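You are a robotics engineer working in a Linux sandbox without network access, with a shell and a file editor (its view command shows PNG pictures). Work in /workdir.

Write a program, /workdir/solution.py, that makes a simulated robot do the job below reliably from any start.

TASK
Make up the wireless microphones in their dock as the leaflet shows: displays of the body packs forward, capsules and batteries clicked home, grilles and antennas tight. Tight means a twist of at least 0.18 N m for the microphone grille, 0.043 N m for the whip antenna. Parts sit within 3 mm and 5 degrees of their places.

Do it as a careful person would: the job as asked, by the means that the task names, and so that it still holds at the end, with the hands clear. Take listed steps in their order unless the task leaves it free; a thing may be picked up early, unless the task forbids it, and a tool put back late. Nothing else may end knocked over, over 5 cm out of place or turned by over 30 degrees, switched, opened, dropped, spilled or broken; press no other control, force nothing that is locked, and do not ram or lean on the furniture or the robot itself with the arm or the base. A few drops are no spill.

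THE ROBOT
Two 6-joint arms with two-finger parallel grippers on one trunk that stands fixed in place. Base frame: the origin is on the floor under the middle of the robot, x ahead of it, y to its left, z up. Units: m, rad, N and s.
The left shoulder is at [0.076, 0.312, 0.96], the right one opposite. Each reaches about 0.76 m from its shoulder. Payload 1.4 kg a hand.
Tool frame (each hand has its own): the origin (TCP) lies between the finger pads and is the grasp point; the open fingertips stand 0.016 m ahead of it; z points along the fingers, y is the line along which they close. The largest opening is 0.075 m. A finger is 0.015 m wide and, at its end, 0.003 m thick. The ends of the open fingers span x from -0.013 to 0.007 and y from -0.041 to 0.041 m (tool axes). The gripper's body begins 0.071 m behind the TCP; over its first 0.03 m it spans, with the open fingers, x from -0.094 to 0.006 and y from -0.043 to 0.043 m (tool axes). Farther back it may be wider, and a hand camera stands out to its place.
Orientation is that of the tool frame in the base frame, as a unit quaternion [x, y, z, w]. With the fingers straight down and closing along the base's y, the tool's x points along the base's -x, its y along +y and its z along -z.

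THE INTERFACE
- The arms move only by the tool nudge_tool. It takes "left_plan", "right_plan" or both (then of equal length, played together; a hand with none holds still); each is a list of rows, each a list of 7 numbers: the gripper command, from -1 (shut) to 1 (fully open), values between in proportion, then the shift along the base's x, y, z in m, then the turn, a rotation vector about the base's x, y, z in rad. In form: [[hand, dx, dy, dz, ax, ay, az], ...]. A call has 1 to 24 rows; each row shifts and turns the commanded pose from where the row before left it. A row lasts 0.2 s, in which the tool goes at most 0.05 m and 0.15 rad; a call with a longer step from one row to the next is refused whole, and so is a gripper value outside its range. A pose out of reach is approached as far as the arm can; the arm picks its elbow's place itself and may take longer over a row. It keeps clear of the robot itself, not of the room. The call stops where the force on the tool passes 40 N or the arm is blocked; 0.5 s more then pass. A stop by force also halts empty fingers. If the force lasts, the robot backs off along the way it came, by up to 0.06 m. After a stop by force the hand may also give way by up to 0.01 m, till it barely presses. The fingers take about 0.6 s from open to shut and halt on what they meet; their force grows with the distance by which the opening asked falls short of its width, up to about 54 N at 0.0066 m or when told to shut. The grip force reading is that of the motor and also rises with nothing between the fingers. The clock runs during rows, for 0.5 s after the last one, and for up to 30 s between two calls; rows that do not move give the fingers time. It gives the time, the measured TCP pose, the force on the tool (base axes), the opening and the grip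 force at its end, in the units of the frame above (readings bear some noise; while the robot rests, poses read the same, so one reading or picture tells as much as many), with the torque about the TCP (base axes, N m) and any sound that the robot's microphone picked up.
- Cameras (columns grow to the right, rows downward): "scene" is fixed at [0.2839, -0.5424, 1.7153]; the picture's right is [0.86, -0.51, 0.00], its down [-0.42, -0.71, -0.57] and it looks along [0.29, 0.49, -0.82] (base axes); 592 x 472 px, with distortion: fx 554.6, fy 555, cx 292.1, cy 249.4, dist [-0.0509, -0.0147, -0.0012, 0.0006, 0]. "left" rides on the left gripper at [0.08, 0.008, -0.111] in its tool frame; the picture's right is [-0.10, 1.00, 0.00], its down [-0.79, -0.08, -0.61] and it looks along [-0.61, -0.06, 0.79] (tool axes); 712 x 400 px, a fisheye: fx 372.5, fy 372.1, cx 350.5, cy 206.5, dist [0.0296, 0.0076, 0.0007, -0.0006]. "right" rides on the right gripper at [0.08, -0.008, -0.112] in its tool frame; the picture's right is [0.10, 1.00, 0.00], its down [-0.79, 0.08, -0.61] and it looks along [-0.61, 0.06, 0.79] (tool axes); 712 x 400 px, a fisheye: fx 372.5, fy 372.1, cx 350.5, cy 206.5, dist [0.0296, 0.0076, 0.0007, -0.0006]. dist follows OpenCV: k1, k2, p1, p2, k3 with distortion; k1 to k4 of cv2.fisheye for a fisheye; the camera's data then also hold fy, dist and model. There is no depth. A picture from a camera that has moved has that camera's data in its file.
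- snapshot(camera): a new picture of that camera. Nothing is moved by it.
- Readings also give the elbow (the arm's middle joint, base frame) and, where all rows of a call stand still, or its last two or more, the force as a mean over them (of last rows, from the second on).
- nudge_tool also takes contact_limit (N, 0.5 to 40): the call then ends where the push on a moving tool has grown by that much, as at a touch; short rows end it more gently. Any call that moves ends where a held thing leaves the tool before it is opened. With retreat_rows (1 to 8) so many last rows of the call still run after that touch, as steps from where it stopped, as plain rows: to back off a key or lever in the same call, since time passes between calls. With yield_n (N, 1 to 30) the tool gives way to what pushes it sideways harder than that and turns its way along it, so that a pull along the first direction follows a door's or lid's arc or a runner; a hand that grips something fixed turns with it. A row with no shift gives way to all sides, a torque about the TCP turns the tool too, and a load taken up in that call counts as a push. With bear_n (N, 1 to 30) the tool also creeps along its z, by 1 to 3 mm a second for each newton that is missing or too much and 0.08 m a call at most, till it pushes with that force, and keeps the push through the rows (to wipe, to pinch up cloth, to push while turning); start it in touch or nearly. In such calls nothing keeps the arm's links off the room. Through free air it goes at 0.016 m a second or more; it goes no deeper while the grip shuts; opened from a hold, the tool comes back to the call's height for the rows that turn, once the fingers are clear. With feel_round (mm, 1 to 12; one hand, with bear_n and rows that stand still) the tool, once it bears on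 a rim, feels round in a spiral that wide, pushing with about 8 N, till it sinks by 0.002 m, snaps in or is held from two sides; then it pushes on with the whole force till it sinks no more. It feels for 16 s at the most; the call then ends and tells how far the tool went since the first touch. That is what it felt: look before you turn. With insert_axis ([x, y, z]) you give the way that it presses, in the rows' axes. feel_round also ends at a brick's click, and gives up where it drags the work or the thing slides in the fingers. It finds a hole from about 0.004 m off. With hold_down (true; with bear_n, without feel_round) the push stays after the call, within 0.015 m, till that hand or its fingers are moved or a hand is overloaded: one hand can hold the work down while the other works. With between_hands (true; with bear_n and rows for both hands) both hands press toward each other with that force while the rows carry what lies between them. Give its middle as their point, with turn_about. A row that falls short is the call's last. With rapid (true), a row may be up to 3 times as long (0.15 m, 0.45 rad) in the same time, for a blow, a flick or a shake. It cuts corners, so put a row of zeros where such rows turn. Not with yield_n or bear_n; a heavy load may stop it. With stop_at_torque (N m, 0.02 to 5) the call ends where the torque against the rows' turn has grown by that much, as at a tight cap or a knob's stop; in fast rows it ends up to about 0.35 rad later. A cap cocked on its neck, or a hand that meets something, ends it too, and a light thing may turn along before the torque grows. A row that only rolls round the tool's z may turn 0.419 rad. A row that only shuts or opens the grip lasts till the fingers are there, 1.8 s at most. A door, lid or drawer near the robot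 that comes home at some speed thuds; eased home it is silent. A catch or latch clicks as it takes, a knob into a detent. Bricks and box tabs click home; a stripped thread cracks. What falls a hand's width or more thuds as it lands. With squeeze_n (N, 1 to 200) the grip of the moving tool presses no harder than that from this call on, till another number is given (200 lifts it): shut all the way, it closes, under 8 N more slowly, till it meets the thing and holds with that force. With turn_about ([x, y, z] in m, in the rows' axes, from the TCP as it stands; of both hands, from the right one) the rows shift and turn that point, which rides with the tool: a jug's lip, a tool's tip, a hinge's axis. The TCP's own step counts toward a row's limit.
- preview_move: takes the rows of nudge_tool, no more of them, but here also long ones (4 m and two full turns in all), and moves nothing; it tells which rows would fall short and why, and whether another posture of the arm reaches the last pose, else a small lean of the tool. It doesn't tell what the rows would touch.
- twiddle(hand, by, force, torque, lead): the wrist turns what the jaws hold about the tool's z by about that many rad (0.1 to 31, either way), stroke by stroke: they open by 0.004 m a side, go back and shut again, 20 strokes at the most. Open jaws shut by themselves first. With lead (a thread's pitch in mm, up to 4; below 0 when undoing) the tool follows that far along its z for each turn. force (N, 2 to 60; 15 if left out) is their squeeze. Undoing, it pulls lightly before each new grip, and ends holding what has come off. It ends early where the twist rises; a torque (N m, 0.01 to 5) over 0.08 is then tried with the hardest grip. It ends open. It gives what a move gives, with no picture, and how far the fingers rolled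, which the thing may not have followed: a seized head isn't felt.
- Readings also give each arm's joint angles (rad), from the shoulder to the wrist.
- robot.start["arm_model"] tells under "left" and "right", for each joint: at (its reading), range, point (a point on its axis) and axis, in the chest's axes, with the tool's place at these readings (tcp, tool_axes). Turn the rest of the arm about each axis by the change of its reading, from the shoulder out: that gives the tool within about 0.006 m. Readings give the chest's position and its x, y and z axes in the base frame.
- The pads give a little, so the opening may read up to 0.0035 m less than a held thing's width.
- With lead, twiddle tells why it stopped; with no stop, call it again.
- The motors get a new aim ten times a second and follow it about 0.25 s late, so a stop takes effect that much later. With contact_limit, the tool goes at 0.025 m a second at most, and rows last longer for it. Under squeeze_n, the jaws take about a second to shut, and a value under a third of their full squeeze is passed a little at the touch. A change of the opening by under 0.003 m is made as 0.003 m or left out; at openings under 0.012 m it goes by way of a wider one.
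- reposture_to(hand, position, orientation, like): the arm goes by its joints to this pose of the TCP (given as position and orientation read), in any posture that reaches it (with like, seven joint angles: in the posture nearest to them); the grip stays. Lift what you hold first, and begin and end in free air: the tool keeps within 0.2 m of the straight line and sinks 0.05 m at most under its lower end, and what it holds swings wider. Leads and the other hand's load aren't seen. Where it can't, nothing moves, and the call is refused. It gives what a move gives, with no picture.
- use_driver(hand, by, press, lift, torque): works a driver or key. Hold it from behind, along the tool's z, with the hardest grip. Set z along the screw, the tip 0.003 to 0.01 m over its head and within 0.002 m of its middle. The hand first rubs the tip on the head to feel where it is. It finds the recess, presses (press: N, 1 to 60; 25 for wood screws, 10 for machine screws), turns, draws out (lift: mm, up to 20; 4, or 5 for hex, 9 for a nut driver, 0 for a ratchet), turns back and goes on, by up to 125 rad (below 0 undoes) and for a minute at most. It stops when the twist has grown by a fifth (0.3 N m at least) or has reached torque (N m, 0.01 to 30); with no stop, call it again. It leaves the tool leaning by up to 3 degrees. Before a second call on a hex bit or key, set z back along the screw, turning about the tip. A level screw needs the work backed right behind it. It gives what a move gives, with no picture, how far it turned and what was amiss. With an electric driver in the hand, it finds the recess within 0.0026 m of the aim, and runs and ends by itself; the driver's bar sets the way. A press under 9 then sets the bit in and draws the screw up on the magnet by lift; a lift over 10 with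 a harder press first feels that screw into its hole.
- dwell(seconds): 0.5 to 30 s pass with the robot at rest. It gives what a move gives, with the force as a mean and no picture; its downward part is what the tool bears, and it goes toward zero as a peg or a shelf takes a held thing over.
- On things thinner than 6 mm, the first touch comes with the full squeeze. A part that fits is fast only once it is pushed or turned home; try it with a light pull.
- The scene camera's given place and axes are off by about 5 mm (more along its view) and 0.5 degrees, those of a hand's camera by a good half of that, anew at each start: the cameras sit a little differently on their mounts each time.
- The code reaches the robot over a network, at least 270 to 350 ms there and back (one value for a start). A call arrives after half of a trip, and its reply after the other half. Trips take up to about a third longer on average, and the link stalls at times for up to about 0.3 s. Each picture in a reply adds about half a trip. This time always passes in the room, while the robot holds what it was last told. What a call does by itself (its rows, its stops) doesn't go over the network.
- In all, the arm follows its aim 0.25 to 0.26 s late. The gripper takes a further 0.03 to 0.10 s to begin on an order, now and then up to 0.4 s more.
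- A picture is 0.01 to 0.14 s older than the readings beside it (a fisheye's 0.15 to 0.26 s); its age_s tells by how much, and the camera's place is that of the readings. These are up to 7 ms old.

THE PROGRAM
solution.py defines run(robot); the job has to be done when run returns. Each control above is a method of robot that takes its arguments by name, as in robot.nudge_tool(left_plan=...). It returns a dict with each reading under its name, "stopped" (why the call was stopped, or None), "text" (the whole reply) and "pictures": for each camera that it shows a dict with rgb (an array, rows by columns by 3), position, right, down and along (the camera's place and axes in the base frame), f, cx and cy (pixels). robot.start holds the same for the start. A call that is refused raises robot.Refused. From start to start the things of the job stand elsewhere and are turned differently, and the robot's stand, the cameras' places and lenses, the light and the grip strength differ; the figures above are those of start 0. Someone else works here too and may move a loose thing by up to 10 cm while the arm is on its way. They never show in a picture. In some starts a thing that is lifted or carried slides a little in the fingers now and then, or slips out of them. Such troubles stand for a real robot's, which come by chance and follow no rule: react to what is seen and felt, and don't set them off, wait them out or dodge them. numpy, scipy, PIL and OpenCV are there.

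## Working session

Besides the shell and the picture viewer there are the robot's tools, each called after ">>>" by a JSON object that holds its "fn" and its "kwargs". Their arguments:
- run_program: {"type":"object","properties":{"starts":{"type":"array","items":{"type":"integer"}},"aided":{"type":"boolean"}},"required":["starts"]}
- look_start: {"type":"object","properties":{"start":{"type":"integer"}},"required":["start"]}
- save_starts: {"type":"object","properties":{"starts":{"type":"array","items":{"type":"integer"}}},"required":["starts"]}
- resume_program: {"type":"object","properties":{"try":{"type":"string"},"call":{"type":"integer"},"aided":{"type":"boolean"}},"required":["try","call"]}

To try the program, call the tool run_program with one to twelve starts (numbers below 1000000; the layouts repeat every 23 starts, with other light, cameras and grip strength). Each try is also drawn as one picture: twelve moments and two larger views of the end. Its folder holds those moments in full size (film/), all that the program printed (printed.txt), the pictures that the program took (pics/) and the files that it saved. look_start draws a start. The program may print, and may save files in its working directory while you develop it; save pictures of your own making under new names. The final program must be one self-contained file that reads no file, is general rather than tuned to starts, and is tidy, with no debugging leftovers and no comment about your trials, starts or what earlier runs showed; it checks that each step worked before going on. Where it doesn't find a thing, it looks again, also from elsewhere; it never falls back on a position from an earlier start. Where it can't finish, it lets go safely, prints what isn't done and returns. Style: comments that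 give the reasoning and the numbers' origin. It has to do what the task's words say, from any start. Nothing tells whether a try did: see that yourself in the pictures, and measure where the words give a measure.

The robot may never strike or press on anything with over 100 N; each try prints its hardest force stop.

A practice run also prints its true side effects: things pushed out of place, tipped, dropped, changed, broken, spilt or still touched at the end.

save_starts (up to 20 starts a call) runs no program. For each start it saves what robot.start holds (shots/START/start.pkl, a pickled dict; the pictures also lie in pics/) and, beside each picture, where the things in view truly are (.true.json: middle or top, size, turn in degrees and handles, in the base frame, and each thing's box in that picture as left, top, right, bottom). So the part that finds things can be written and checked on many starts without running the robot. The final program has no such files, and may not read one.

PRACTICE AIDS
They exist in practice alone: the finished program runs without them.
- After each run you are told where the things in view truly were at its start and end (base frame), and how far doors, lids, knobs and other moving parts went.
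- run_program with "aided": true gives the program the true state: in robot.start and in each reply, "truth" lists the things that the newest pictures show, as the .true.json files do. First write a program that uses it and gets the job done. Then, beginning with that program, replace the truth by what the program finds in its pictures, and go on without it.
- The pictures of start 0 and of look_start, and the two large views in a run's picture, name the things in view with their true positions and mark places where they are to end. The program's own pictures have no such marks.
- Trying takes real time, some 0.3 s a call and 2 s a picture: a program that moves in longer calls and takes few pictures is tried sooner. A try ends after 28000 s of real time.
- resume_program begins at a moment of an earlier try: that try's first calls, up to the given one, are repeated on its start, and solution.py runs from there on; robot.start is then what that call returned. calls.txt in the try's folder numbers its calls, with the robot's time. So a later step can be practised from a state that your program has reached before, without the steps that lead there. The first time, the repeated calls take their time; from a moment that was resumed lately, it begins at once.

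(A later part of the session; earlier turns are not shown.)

```bash
cd /workdir && export OPENBLAS_NUM_THREADS=1 PYTHONPATH=$PYTHONPATH:dev && cat > dev/t46.py <<'EOF'
# L2 ring: which holds/pulls work with the dock gone
from dry import *
stub(); job,w=surveyed(2); S.w=w; S.rng=np.random.default_rng(0)
ring=w.all(RED_RING)[0]; dock=w.all(DOCK)[0]
for t in w.things: print(t.name,(t.middle*1e3).round(), round(np.degrees(np.arctan2(t.T[1,0],t.T[0,0]))))
print(BASE)
def gc(): return min(Station(w,ring,ring.T,**o).check().cost.min()+toll for o,toll in ((SQUARE[0],0),))
with w.supposing({dock:None}):
    for h in job.holds(ring):
        print(h.arm.side,'cost %.1f'%h.cost,h.angles,'heading %.0f'%np.degrees(np.arctan2(h.tool[1,2],h.tool[0,2])),'tilt %.0f'%np.degrees(np.arccos(-h.tool[2,2])),(place(shift(-ring.T[:3,3])@h.tool,FINGERTIP)*1e3).round())
    for y in np.arange(-.2,.25,.04):
        row=[]
        for x in np.arange(.66,.75,.01):
            with w.supposing({ring:shift(x,y,TABLE_Z)}): row.append(gc())
        print('%.2f'%y,np.round(row,1))
EOF
timeout 500 python3 dev/t46.py
```

```text
leaflet [932. -32. 874.] -87
dock [596.  61. 765.] -90
holder [ 601. -240.  750.] -89
beige pack [ 680. -352.  786.] -173
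battery [ 445. -272.  749.] 68
handle [571. 299. 758.] 2
black pack [ 480. -136.  786.] 44
handle [526. 399. 758.] 9
battery [418. -51. 749.] 40
grille [489. 100. 770.] -153
grille [505. 218. 770.] -58
blue ring [461.  32. 748.] -7
red ring [724.  12. 748.] -112
capsule [405. 267. 752.] -44
capsule [395.  90. 752.] 71
antenna [ 600. -178.  791.] -89
antenna [ 601. -218.  791.] -89
{'left': array([0.1, 0.3, 1. ]), 'right': array([ 0.1, -0.3,  1. ])}
left cost 0.2 (0, 65) heading -3 tilt 62 [ 7. -0.  6.]
left cost 0.2 (0, 65) heading -43 tilt 62 [ 5. -5.  6.]
left cost 0.2 (0, 65) heading -23 tilt 62 [ 6. -3.  6.]
right cost 0.3 (0, 65) heading 5 tilt 62 [7. 1. 6.]
right cost 0.3 (0, 65) heading 45 tilt 62 [5. 5. 6.]
right cost 0.4 (0, 65) heading 25 tilt 62 [6. 3. 6.]
left cost 1.2 (0, 65) heading 17 tilt 62 [0. 0. 8.]
left cost 1.2 (0, 65) heading -63 tilt 62 [0. 0. 8.]
left cost 2.6 (160, 180) heading -23 tilt 62 [14. -6. 17.]
left cost 2.6 (160, 180) heading -3 tilt 65 [15. -1. 17.]
left cost 2.6 (160, 180) heading -43 tilt 65 [ 11. -10.  17.]
right cost 2.7 (160, 180) heading 25 tilt 65 [14.  6. 17.]
right cost 2.7 (160, 180) heading 5 tilt 65 [15.  1. 17.]
right cost 2.7 (160, 180) heading 45 tilt 68 [11. 11. 17.]
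left cost 3.4 (160, 180) heading -63 tilt 68 [  7. -13.  17.]
left cost 3.8 (160, 180) heading 17 tilt 65 [14.  4. 17.]
right cost 4.2 (160, 180) heading 65 tilt 65 [ 6. 14. 17.]
-0.20 [2.1 1.7 1.7 1.6 1.5 1.7 1.4 1.7 inf]
-0.16 [1.4 2.3 1.4 1.6 1.8 2.9 3.  inf inf]
-0.12 [1.2 1.2 1.2 1.3 1.5 1.4 2.2 inf inf]
-0.08 [1.1 1.2 1.2 1.3 1.5 3.  inf inf inf]
-0.04 [1.1 1.2 1.2 1.4 1.4 2.  inf inf inf]
0.00 [1.1 1.2 1.4 1.6 inf inf inf inf inf]
0.04 [1.1 1.2 1.1 1.2 1.4 inf inf inf inf]
0.08 [1.1 1.1 1.1 1.1 1.1 1.2 1.7 inf inf]
0.12 [1.  1.  1.  1.1 1.1 1.1 1.2 1.5 inf]
0.16 [1.1 1.1 1.1 1.1 1.1 1.1 1.2 1.3 1.7]
0.20 [1.1 1.1 1.1 1.1 1.1 1.2 1.3 1.3 1.4]
0.24 [1.1 1.1 1.1 1.1 1.2 1.2 1.2 1.3 1.3]
```

```bash
cd /workdir && export OPENBLAS_NUM_THREADS=1 PYTHONPATH=$PYTHONPATH:dev && cat > dev/t46.py <<'EOF'
# L2 ring: which holds/pulls work before the handles are in
from dry import *
stub(); job,w=surveyed(2); S.w=w; S.rng=np.random.default_rng(0); S.v=True
ring=w.all(RED_RING)[0]; dock=w.all(DOCK)[0]
def gc(): return min(Station(w,ring,ring.T,**o).check().cost.min()+toll for o,toll in ((SQUARE[0],0),))
for h in job.holds(ring):
    print(h.arm.side,'cost %.1f'%h.cost,h.angles,'heading %.0f'%np.degrees(np.arctan2(h.tool[1,2],h.tool[0,2])),'tilt %.0f'%np.degrees(np.arccos(-h.tool[2,2])),(place(shift(-ring.T[:3,3])@h.tool,FINGERTIP)*1e3).round())
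c,h,pull=job.plan_drag(ring,gc,PART_PULLS); print(c,h and h.arm.side,h and h.angles,pull)
EOF
timeout 200 python3 dev/t46.py; W=900 dev/dryall.sh 2
```

```text
inf None None None
END
L2 cpu 141 t 2264 looks 224:   drag left tilt 40 roll -24 [71. 18. 24.] [-18.1  67.6   0. ] - |   drag left tilt 30 roll -14 [71. 14. 24.] [10.4 38.6  0. ] - |   drag right tilt 62 roll 102 [-7.  13.3 16.8] [-77.3 -20.7   0. ] -
```

```bash
cd /workdir && grep -n "def checkpoint" -A32 dev/dbg.py; ls runs/052_start94 | head -20; cat dev/full.py; cat dev/t35.py | head -40
```

```text
72:def checkpoint(robot, obj):
73-    back = {id(v): k for k, v in _ids(robot).items()}
74-    class P(pickle.Pickler):
75-        def persistent_id(s, o): return back.get(id(o))
76-    obj.world.view = None; obj.looks = LOOKS[0]
77-    if LIVE:
78-        with open('ck%d.pkl' % robot.n, 'wb') as f: P(f).dump(obj)
79-    print('CHECKPOINT', robot.n)
80-def restore(robot, run, n):
81-    import glob; ids = _ids(robot)
82-    class U(pickle.Unpickler):
83-        def persistent_load(s, k): return ids[k]
84-    robot.n = n
85-    job = U(open(glob.glob('/workdir/runs/%s*/ck%d.pkl' % (run, n))[0], 'rb')).load(); LOOKS[0] = getattr(job, 'looks', 0)
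86-    return job
87-def tr(world, *things):
88-    out = []
89-    for thing in things:
90-        c = [t for t in world.robot.truth or [] if TRUE_SHAPES.get(t['name']) is thing.shape]
91-        t = min(c, key=lambda t: np.linalg.norm(t['centre'] - thing.middle)) if c else None
92-        out.append('%s(%.0f %.0f %.0f y%.0f t%.0f)' % (thing.name[:6], *np.array(t['centre']) * 1e3, t['yaw'], t['tilt']) if t else '-')
93-    return ' '.join(out)
94-import builtins
95-_OUT = []
96-def print(*a, **k):
97-    if not _OUT: _OUT.append(open('dbg.txt', 'w', buffering=1) if LIVE else None)
98-    builtins.print(*a, file=_OUT[0])
99-MISS = []; CHI = []
100-_learn = Lag.learn
101-def learn_logged(self, q, lean, lag, travelled):
102-    MISS.append(np.r_[travelled, jacobian(self.side, q)[:3] @ (self.at(q, lean) - lag) * 1e3]); return _learn(self, q, lean, lag, travelled)
103-Lag.learn = learn_logged
104-def lag_report(w):
calls.txt
ck117.pkl
ck199.pkl
ck38.pkl
dbg.txt
film
film.png
log.pkl
ov
pics
printed.txt
solution.py
def run(robot):
    job = Job(Spy(robot)); job.work()
    builtins.print('t=%.0f calls=%d looks=%d undone=%s' % (job.world.robot.t, job.world.robot.n, LOOKS[0], [s.name for s in job.seats if not s.done]))
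# python3 dev/t35.py RUN look [src dir] : replay a run up to a look and save the world before it to /tmp/w_RUN_look.pkl; then show that look with the present source
from offline import *
import re,os,builtins
G=load(); globals().update(G); run,want=sys.argv[1],int(sys.argv[2]); d=sorted(glob.glob(f'runs/{run}*'))[-1]
start,log=read_log(d); call=next(n for n,name,kw,r,k in log if name=='snapshot' and k==want); side=next(kw['camera'] for n,name,kw,r,k in log if n==call)
if not os.path.exists(f'{d}/ck{call-1}.pkl'):
    n=max(k for f in glob.glob(d+'/ck*.pkl') for k in [int(re.search(r'ck(\d+)',f)[1])] if k<call and f'CHECKPOINT {k}\n' in open(d+'/dbg.txt').read())
    robot=Spy(Tape(run,n)); job=restore(robot,run,n); G['print']=lambda *a,**k:0; ck=G['checkpoint']; G['checkpoint']=lambda *a:0; look=World.look
    def lk(w,arm=None):
        if robot.n==call-1: raise SystemExit
        return look(w,arm)
    World.look=lk
    try: job.work()
    except SystemExit as e: assert robot.n==call-1,e
    G['LIVE']=True; os.chdir(d); ck(robot,job); os.chdir('/workdir'); G['LIVE']=False; World.look=look
G['print']=builtins.print; robot=Spy(Tape(run,call-1)); job=restore(robot,run,call-1); w=job.world; fit=Sight.fit
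def f2(s,*a):
    r=fit(s,*a); builtins.print('fit',{f.shape.name:'%.0f/%.2f'%v for f,v in r.items() if v[0]>3}); return r
Sight.fit=f2; forget=Sight.forget; find=Sight.find
def f3(s,canvas,*a): s.c=canvas; return find(s,canvas,*a)
def f4(s,t): builtins.print('forget',t.name,{k:round(float(v[0]),2) for k,v in s.c.rate(t.shape,t.T[None])._asdict().items()}); forget(s,t)
Sight.find,Sight.forget=f3,f4; LOOKS[0]=want-1; G['look_logged'](w,next((a for a in w.arms if a.side==side),None))
```

```bash
cd /workdir && export OPENBLAS_NUM_THREADS=1 PYTHONPATH=$PYTHONPATH:dev && grep -n "def load" -A10 dev/offline.py; sed -n 60,71p dev/dbg.py; sed -n 60,174p src/e_sight.py
```

```text
4:def load(*extra):
5-    G={}
6-    src=''.join(open(f).read() for f in sorted(glob.glob('/workdir/src/[a-y]_*.py'))+['/workdir/dev/dbg.py',*extra])
7-    open('/tmp/all.py','w').write(src); exec(compile(src,'/tmp/all.py','exec'),G); G['World'].look=G['_look']; return G
8-def read_log(d):
9-    f=open(d+'/log.pkl','rb'); out=[]
10-    while True:
11-        try: out.append(pickle.load(f))
12-        except (EOFError,pickle.UnpicklingError): return out[0],out[1:]
13-class Tape:
14-    """Plays a run's replies back, whatever is asked."""
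    news = ['-' + t.name for t in before if t not in self.things] + ['+' + t.name for t in self.things if t not in before] + ['~' + t.name for t in self.things if t in before and t.loose and not same_pose(t.shape, before[t], t.T, .008)]
    print('   look %d [%d] %s %.1fs' % (k, self.robot.n, side, time.process_time() - t0), 'poor:' + ', '.join(bad) if bad else '', ' '.join(news) if k > 2 else '')
    return seen
World.look = look_logged
def vs_truth(world, thing):
    c = [t for t in world.robot.truth or [] if TRUE_SHAPES.get(t['name']) is thing.shape]
    if not c: return 'no truth'
    t = min(c, key=lambda t: np.linalg.norm(t['centre'] - thing.middle))
    return 'true %s c=%s z=%s yaw %s tilt %s; est-true %s' % (thing.name, t['centre'], t['foot_top_z'], t['yaw'], t['tilt'], (thing.middle - t['centre']) * 1e3)
def _ids(robot):
    ids = {k: v for k, v in globals().items() if isinstance(v, (Shape, Grasps, Fit)) or (isinstance(v, type) and v.__module__ == Shape.__module__)}
    ids.update({'f0': FINGERS[0], 'f1': FINGERS[1], 'robot': robot}); ids.update({'fit%d' % i: f for i, f in enumerate(FITS.values())}); return ids

    def rides_on(self, frame):
        return self.parent is frame or (isinstance(self.parent, Thing) and self.parent.rides_on(frame))

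    @property
    def loose(self):
        return self.parent is None or self.parent.shape is HOLDER

    @property
    def root(self):
        """The loose thing that carries this one."""
        return self if self.loose or not isinstance(self.parent, Thing) else self.parent.root

    @property
    def middle(self):
        return place(self.T, self.shape.centre)


class Sight:
    def __init__(self, robot):
        self.robot, self.estimate, self.rng = robot, Estimate(), np.random.default_rng(0)
        self.arms = [Arm(robot, side, self.estimate) for side in BASE]
        self.arms[0].partner, self.arms[1].partner = self.arms[::-1]
        self.fingers = {arm: [Frame(self.estimate, arm, np.eye(4), spread_of(0.2, 0.1), f) for f in FINGERS]
                        for arm in self.arms}
        self.scene = Frame(self.estimate, None, camera_pose(robot.start['pictures']['scene']), spread_of(6, 0.5))
        self.things, self.lost = [], [Thing(self.estimate, shape) for shape in STOCK]
        # Cells of the table that were seen with nothing on them: ever, and in the present search.
        self.bare, self.searched = np.zeros((2,) + CELLS.shape[:2], bool)

    def all(self, shape):
        return [thing for thing in self.things if thing.shape is shape]

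    def forget(self, thing):
        if thing in self.things:
            self.things.remove(thing)
            self.lost.append(thing)
        self.searched[:] = False

    def in_view(self, view, thing):
        corners = thing.shape.centre + thing.shape.size / 2 * np.array([[0, 0, 0], *np.eye(3), *-np.eye(3)])
        return view.shows(view.project(place(thing.T, corners))).any()

    def look(self, arm=None):
        """Take a picture with an arm's camera, else the scene camera, and bring all that is known up to date.

        Gives (edge length, share found) for each thing in view.
        """
        name, camera = (arm.side, arm.camera) if arm else ('scene', self.scene)
        picture = self.robot.snapshot(camera=name)['pictures'][name]
        if arm:
            arm.set_read(camera_pose(picture) @ inverse(arm.mount))  # the same reading with more digits
            for frame, sign in zip(self.fingers[arm], (-1, 1)):
                frame.put(arm, shift(0, sign * arm.width / 2, 0), spread_of((0.2, 0.6, 0.2), 0.1))
        view = self.view = View(picture, camera.T)
        canvas, things = Canvas(view), [thing for thing in self.things if self.in_view(view, thing)]
        for thing in things:
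            thing.shake(0.12)
        seen = self.align(canvas, camera, things)
        if seen is None:
            return {}
        self.chart(canvas)
        for thing in {t.root for t in things if t.root.loose}:
            length, share = np.array([seen[t] for t in things if t.root is thing]).T
            if length @ (0.4 - share) > 3:
                thing.grain = np.inf
        # Edges only polish a pose. Colours tell where a thing has gone, or which way round it lies, so they
        # are asked again when its edges fit poorly or it shows far larger than before, but not at a grazing angle.
        doubted = [t for t in things if t.loose and seen[t][0] > 5 and steep(view, t)
                   and (seen[t][1] < 0.6 or max(view.grain(t.middle), 0.008 * t.shape.radius) < 0.85 * t.grain)]
        if (doubted or self.lost) and self.bare.sum() > 100:
            seen.update(self.fit(view, camera, self.find(canvas, camera, doubted, seen)))
        return {thing: seen[thing] for thing in self.things if thing in seen}

    def align(self, canvas, camera, things):
        """Fit the estimate to a picture; gives None if that can't be used.

        Where most edges are missed, the hand may be farther from its readings than was allowed for. That is tried too.
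        """
        estimate, arm, trials = self.estimate, camera.parent, []
        x, cov = estimate.x, estimate.cov
        for doubt in (0, 1, 2) if arm else (0,):
            estimate.x, estimate.cov = x.copy(), cov.copy()
            canvas.view.T = camera.T
            if doubt:
                estimate.loosen(arm.play, doubt * spread_of(2.5, 0.8))
            usable = self.register(canvas, camera, things)
            seen = self.fit(canvas.view, camera, things + self.fingers.get(arm, [])) if usable else None
            length, share = np.array([(20, 0.7 * usable)] + [seen[t] for t in things if usable and not t.rides_on(arm or camera)]).T
            trials.append((np.average(share, weights=length) - 0.08 * bool(doubt), seen, estimate.x, estimate.cov))
            if trials[-1][0] > 0.6:
                break
        _, seen, estimate.x, estimate.cov = max(trials, key=lambda trial: trial[0])
        if len(trials) > 1: print('   align', np.array([t[0] for t in trials]) * 100, estimate.x[arm.play] * 1e3)  # DEV
        canvas.view.T = camera.T
        return seen

    def pin(self, view, camera, thing, pixel, noise):
        """Take it that a thing's middle is seen at this pixel."""
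        view.T = camera.T
        H = view.rates(thing.middle[None])[0] @ (thing.rates() - camera.rates())
        self.estimate.observe(H, H @ self.estimate.x + pixel - view.project(thing.middle), [noise] * 2)
        view.T = camera.T

    def register(self, canvas, camera, things):
        """Where the picture may be off by more than edges can bridge, first bring the things onto their colours.

        Such errors are mostly the camera's, so they shift all things together in a few ways. These are searched.
        Gives whether the picture can be used: one that shows only scraps of what is known would fit anywhere.
        """
        view, seeing = canvas.view, camera.rates()
        things = [t for t in things if not t.rides_on(camera.parent or camera) and view.shows(view.project(t.middle))]
        if not things:
            return True
        values, vectors = np.linalg.eigh(self.estimate.cov)
```

```bash
cd /workdir && export OPENBLAS_NUM_THREADS=1 PYTHONPATH=$PYTHONPATH:dev && sed -n 13,40p dev/offline.py && cat > dev/t47.py <<'EOF'
# t47.py RUN ck name looks.. : from a checkpoint, replay only these looks with the present source; `name` counts as fallen
from offline import *
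import builtins
G=load(); globals().update(G); run,ck,name=sys.argv[1],int(sys.argv[2]),sys.argv[3]; d=sorted(glob.glob(f'runs/{run}*'))[-1]
start,log=read_log(d); G['print']=builtins.print
robot=Spy(Tape(run,ck)); job=restore(robot,run,ck); w=job.world
ts=[t for t in w.things+w.lost if t.name==name]
for t in ts: t.fell=True
for want in map(int,sys.argv[4:]):
    i=next(i for i,e in enumerate(log) if e[1]=='snapshot' and e[4]==want); side=log[i][2]['camera']
    r=next(e[3] for e in log[:i][::-1] if e[1]=='nudge_tool')
    for a in w.arms: a.take(r); a.goal=a.q
    w.robot=Spy(Tape(run,log[i][0]-1)); w.robot.n=log[i][0]-1; LOOKS[0]=want-1
    seen=G['look_logged'](w,next((a for a in w.arms if a.side==side),None))
    for t in ts: builtins.print('     ',t in w.things,(t.middle*1e3).round(),t.T[:3,2].round(2),seen.get(t))
EOF
python3 dev/t47.py 052_start94 199 'red ring' 58 59 60 61 62 63 64 65 66 68 70 72 74 76 77
```

```text
class Tape:
    """Plays a run's replies back, whatever is asked."""
    class Refused(Exception): pass
    def __init__(s,run,at=0):
        s.d=sorted(glob.glob(f'/workdir/runs/{run}*'))[-1]; s.start,log=read_log(s.d); s.log=[e for e in log if e[0]>at]
    def __getattr__(s,name):
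        def call(**kw):
            if not s.log: raise SystemExit('tape ended')
            n,nm,k,r,look=s.log.pop(0)
            if nm!=name: raise SystemExit('tape diverged at %d'%n)
            return dict(r,pictures={k['camera']:pickle.load(open(f'{s.d}/ov/{look:03d}.pkl','rb'))['picture']} if nm=='snapshot' else {})
        return call
class Fake:
    class Refused(Exception): pass
    def __init__(s,n):
        s.start=pickle.load(open(f'/workdir/shots/{n}/start.pkl','rb'))
        s.truth=[t for c in ('scene','left','right') for t in json.load(open(f'/workdir/shots/{n}/pics/000_{c}.true.json'))['things']]
   look 58 [244] scene 1.3s poor:handle 25/0.25 ~dock
      True [720.  18. 748.] [ 0. -0.  1.] (np.float64(7.200000000000001), np.float64(0.6666666666666666))
   look 59 [247] left 0.7s  
      True [720.  18. 748.] [ 0. -0.  1.] (np.float64(26.5), np.float64(0.9811320754716981))
   look 60 [253] right 0.8s  
      True [719.  18. 748.] [0. 0. 1.] (np.float64(107.0), np.float64(0.9018691588785047))
   look 61 [258] right 0.2s  
      True [720.  18. 748.] [0. 0. 1.] (np.float64(99.0), np.float64(0.9090909090909091))
   look 62 [287] right 0.8s poor:beige pack 12/0.58 ~antenna
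      True [720.  18. 748.] [0. 0. 1.] None
   look 63 [290] scene 1.1s  ~red ring
      True [720. -54. 760.] [0.9 0.3 0. ] (np.float64(6.2), np.float64(1.0))
   look 64 [293] right 0.8s  
      True [718. -53. 760.] [1.  0.3 0. ] (np.float64(73.0), np.float64(0.958904109589041))
   look 65 [296] scene 0.4s  
      True [718. -53. 760.] [1.  0.3 0. ] (np.float64(7.200000000000001), np.float64(0.8333333333333333))
   look 66 [299] right 0.5s  
      True [718. -52. 760.] [1.  0.3 0. ] (np.float64(74.0), np.float64(0.9864864864864865))
   look 68 [305] right 0.5s  
      True [718. -52. 760.] [1.  0.3 0. ] (np.float64(70.0), np.float64(0.9857142857142858))
   look 70 [311] right 0.1s  
      True [718. -51. 760.] [1.  0.3 0. ] (np.float64(72.0), np.float64(0.9722222222222222))
   look 72 [317] right 0.1s  
      True [718. -52. 760.] [1.  0.3 0. ] (np.float64(71.0), np.float64(0.9436619718309859))
   look 74 [323] right 0.1s  
      True [718. -52. 760.] [1.  0.3 0. ] (np.float64(73.0), np.float64(0.9452054794520548))
   look 76 [329] right 0.1s  
      True [718. -52. 760.] [1.  0.3 0. ] (np.float64(72.0), np.float64(0.9583333333333334))
   look 77 [332] scene 0.5s  
      True [719. -52. 760.] [1.  0.3 0. ] (np.float64(7.200000000000001), np.float64(0.8055555555555557))
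```

```bash
cd /workdir && export OPENBLAS_NUM_THREADS=1 PYTHONPATH=$PYTHONPATH:dev && cat > dev/res.py <<'EOF'
def run(robot):
    robot = Spy(robot); job = restore(robot, '052_start94', 199); CAP[0] = 1400
    for i in (3,): job.attend_to(job.seats[i])
    builtins.print('t=%.0f' % job.world.robot.t, [s.name for s in job.seats if s.done])
EOF
dev/build.sh dev/res.py && sed -n 195,202p runs/052_start94/calls.txt | cut -c1-150
```

```text
195 318.2 s snapshot
196 319.7 s nudge_tool
197 320.1 s preview_move
198 322.1 s nudge_tool
199 322.4 s snapshot
200 326.3 s preview_move
201 330.9 s nudge_tool
202 331.4 s preview_move
```

```bash
cd /workdir && sed -i 's/CAP\[0\] = 1400/CAP[0] = 1400; job.world.arms[0].time = 0/' dev/res.py && dev/build.sh dev/res.py
```

```text
(no output)
```

>>> {"fn": "resume_program", "kwargs": {"try": "052_start94", "call": 199, "aided": true}}

```text
start 94: the program ran to its end; ended at 754 s after 238 calls; force stops 0; side effects: none; picture: runs/053_start94/film.png
truly, at the start (base frame, m): charging dock middle [0.59, 0.06, 0.765], turned -90.0 degrees; microphone handle middle [0.564, 0.298, 0.758], turned -88.0 degrees; red channel ring middle [0.718, 0.011, 0.748], turned 158.0 degrees; microphone handle middle [0.519, 0.397, 0.758], turned -81.0 degrees; blue channel ring middle [0.455, 0.032, 0.748], turned -74.0 degrees; black body pack middle [0.473, -0.136, 0.786], turned 44.0 degrees; beige body pack middle [0.673, -0.353, 0.786], turned -172.0 degrees; microphone capsule middle [0.398, 0.265, 0.752], turned -59.0 degrees; microphone grille middle [0.483, 0.099, 0.77], turned 19.0 degrees; microphone capsule middle [0.389, 0.088, 0.752], turned 58.0 degrees; microphone grille middle [0.499, 0.217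, 0.77], turned 88.0 degrees; whip antenna middle [0.594, -0.179, 0.788], turned -89.0 degrees; slim battery middle [0.438, -0.272, 0.749], turned 68.0 degrees; whip antenna middle [0.594, -0.219, 0.788], turned -89.0 degrees; slim battery middle [0.411, -0.051, 0.749], turned 40.0 degrees
truly, at the end (base frame, m): charging dock middle [0.578, 0.183, 0.765], turned -90.0 degrees; microphone handle middle [0.586, 0.304, 0.834], turned 129.0 degrees; red channel ring middle [0.587, 0.304, 0.893], turned -89.0 degrees; microphone handle middle [0.586, 0.229, 0.834], turned -112.0 degrees; blue channel ring middle [0.455, 0.032, 0.748], turned -74.0 degrees; black body pack middle [0.454, -0.393, 0.787], turned -20.0 degrees; beige body pack middle [0.673, -0.353, 0.786], turned -172.0 degrees; microphone capsule middle [0.398, 0.265, 0.752], turned -59.0 degrees; microphone grille middle [0.483, 0.099, 0.77], turned 19.0 degrees; microphone capsule middle [0.389, 0.088, 0.752], turned 58.0 degrees; microphone grille middle [0.499, 0.217, 0.77], turned 88.0 degrees; whip antenna middle [0.594, -0.179, 0.788], turned -89.0 degrees; slim battery middle [0.438, -0.272, 0.749], turned 68.0 degrees; whip antenna middle [0.594, -0.219, 0.788], turned -89.0 degrees; slim battery middle [0.411, -0.051, 0.749], turned 40.0 degrees
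t=754 ['the dock', 'CH1 handle', 'CH2 handle', 'CH1 red ring']
```

```bash
cd /workdir; grep -v "draw \|0.08 \[\|0.14 \[" runs/053_start94/dbg.txt | cut -c1-170 | head -60
```

```text
== CH1 red ring  t=0
   look 55 [204] left 1.7s poor:beige pack 17/0.06 
  drag dock 3 0.04 [inf inf inf inf inf inf inf inf inf inf inf inf inf inf inf inf inf inf inf inf inf inf inf inf inf inf inf inf inf inf inf]
  drag dock 3 0.07 [inf inf inf inf 8.3 inf inf inf]
  drag left tilt 40 roll -23 [71. 18. 24.] [-18.1  67.6   0. ] dock(590 60 765 y-90 t0)
   look 56 [208] left 0.4s  
   look 57 [210] left 0.2s  
   thought [578.1 142.8 764.3]
   look 58 [245] scene 1.8s  ~dock
   look 59 [248] left 1.5s poor:grille 56/0.47, grille 46/0.42 
   now [569.7 148.4 763.9] dock(567 142 765 y-95 t0)
  drag red ring 8 0.2 []
  drag red ring 8 0.26 []
  drag dock 4 0.04 [inf inf inf inf inf inf inf inf 7.5 6.1 6.1 6.1 inf inf inf inf inf inf inf inf inf inf inf inf]
  drag left tilt 40 roll -20 [153.7  18.   24. ] [20.  34.6  0. ] dock(567 142 765 y-95 t0)
   look 60 [252] left 0.9s  
   look 61 [254] left 1.1s poor:grille 32/0.09 
   thought [580.8 187.3 764.3]
   look 62 [293] scene 2.2s  
   look 63 [296] left 1.6s poor:beige pack 14/0.00, grille 24/0.58, grille 53/0.44 
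   now [579.6 189.1 764.4] dock(578 183 765 y-90 t0)
  drag right tilt 62 roll -69 [ -5.  -14.2  16.8] [-56.6 -56.6   0. ] red ri(718 11 748 y158 t0)
   look 64 [302] right 1.0s poor:dock 83/0.57 
   look 65 [307] right 0.3s poor:dock 58/0.41 
   thought [651.4 -52.8 747.9]
   look 66 [333] right 1.3s poor:dock 113/0.53 ~red ring
   now [674.6 -34.  759.7] red ri(673 -40 759 y109 t90)
  relocate black pack [] 2.0 right 20.0 8 0
   look 67 [337] right 1.7s  
   look 68 [342] right 0.2s  
   look 69 [349] right 0.4s  
   look 70 [352] right 1.4s  
   weight black pack [0.9]
   look 71 [358] right 0.6s  
  legs [('right', -37, 2, 0.4, 3.0), ('left', 30, 2, 2.2, 1.2)]
   look 72 [362] right 0.2s  
   look 73 [366] right 0.2s  
   look 74 [371] right 0.2s  
   retrace red ring 0.61 -> 0.59 [  -0.5    0.1   -1.     4.1 -130.8   -2. ]
   look 75 [374] right 0.9s poor:battery 14/0.14 
   weight red ring [0.2]
   look 76 [380] right 1.0s  
  legs [('left', 30, 2, 0.9, 1.2)]
   look 77 [387] left 0.2s  
   look 78 [390] left 1.1s  
   miss [ 1.7 -2.9  5.5 -8.9 -4.6  3.1] [ 4.6 -6.7 -2. ] red ri(405 -145 748 y-141 t0)
CH1 red ring: the fingers did not get round the red ring
   look 79 [400] scene 1.6s  
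== CH1 red ring  t=700
  legs [('left', 30, 2, 0.9, 1.2)]
   look 80 [403] left 0.7s  
   look 81 [406] left 0.5s  
   look 82 [410] left 0.6s  
   look 83 [413] left 0.1s  
   look 84 [418] right 1.4s poor:capsule 60/0.55 
   look 85 [419] left 0.2s  
   look 86 [422] right 1.0s poor:capsule 58/0.59 
   look 87 [423] left 0.1s  
   hop [0. 0.] lined up [ 0.9 -0.4  4.2 -4.7 -3.4  2.9] red ri(586 304 917 y-89 t1)
   set in [ 0.1 -0.8 -5.  -7.3 15.   0. ] red ri(586 304 908 y-89 t0)
```

```bash
cd /workdir && for d in runs/050_* runs/047_* runs/043_*; do echo $d $(ls -l --time-style=+%H:%M $d/ov | sed -n 2p | awk '{print $6}') $(ls -lt --time-style=+%H:%M $d/ov | sed -n 2p | awk '{print $6}') $(tail -1 $d/calls.txt | cut -c1-20); done; df -h /workdir | tail -1; du -sh runs
```

```text
runs/050_start102 09:28 10:43 1982 3776.8 s nudge_
runs/050_start107 09:28 10:29 1516 2871.3 s nudge_
runs/050_start112 09:28 11:00 2336 4414.6 s nudge_
runs/050_start94 09:28 10:35 1800 3844.8 s nudge_
runs/050_start95 09:28 11:19 3487 5200.4 s nudge_
runs/050_start96 09:28 10:51 2287 3966.3 s nudge_
runs/047_start104 07:14 08:14 1919 3189.2 s nudge_
runs/047_start106 07:14 08:05 1586 2719.1 s nudge_
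runs/047_start97 07:14 08:11 1775 3031.6 s nudge_
runs/047_start99 07:14 08:15 1891 3436.6 s nudge_
runs/043_start70 01:40 02:59 1882 3862.3 s nudge_
runs/043_start74 01:40 02:54 1784 3781.2 s nudge_
runs/043_start75 01:40 03:39 3910 6678.1 s nudge_
runs/043_start76 01:41 03:02 2279 4202.2 s nudge_
runs/043_start78 01:40 02:25 1231 2240.4 s snapsh
/dev/vda        252G   14G   68G  17% /
12G	runs
```

```bash
cd /workdir && export OPENBLAS_NUM_THREADS=1 PYTHONPATH=$PYTHONPATH:dev && sed -i 's/CAP *= *\[5200\]/CAP = [4700]/' dev/dbg.py && grep -n "CAP" dev/dbg.py && dev/build.sh dev/full.py && python3 dev/lint.py && W=700 dev/dryall.sh 11 13 && rm -rf dev/src_054 && cp -r src dev/src_054
```

```text
7:               'blue channel ring': BLUE_RING, 'microphone capsule': CAPSULE, 'microphone grille': GRILLE, 'whip antenna': ANTENNA,
14:    return resting(shape, RESTS[shape][0], t['centre'], yaw + {HANDLE: 90, CAPSULE: 0, BATTERY: -90, ANTENNA: 0}[shape] * DEG)
35:            if LIVE and s.t > CAP[0]: raise SystemExit('time cap')
49:LOOKS, CAP = [0], [5200]
END
L11 cpu 126 t 2098 looks 216: 
L13 cpu 100 t 2138 looks 209: 
```

```bash
cd /workdir && sed -i 's/LOOKS, CAP = \[0\], \[5200\]/LOOKS, CAP = [0], [4600]/' dev/dbg.py && dev/build.sh dev/full.py && tail -4 solution.py
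```

```text
    for a in w.arms: print(a.side, a.lag.estimate.x[:24].reshape(4, 6) * 1e3)
def run(robot):
    job = Job(Spy(robot)); job.work()
    builtins.print('t=%.0f calls=%d looks=%d undone=%s' % (job.world.robot.t, job.world.robot.n, LOOKS[0], [s.name for s in job.seats if not s.done]))
```

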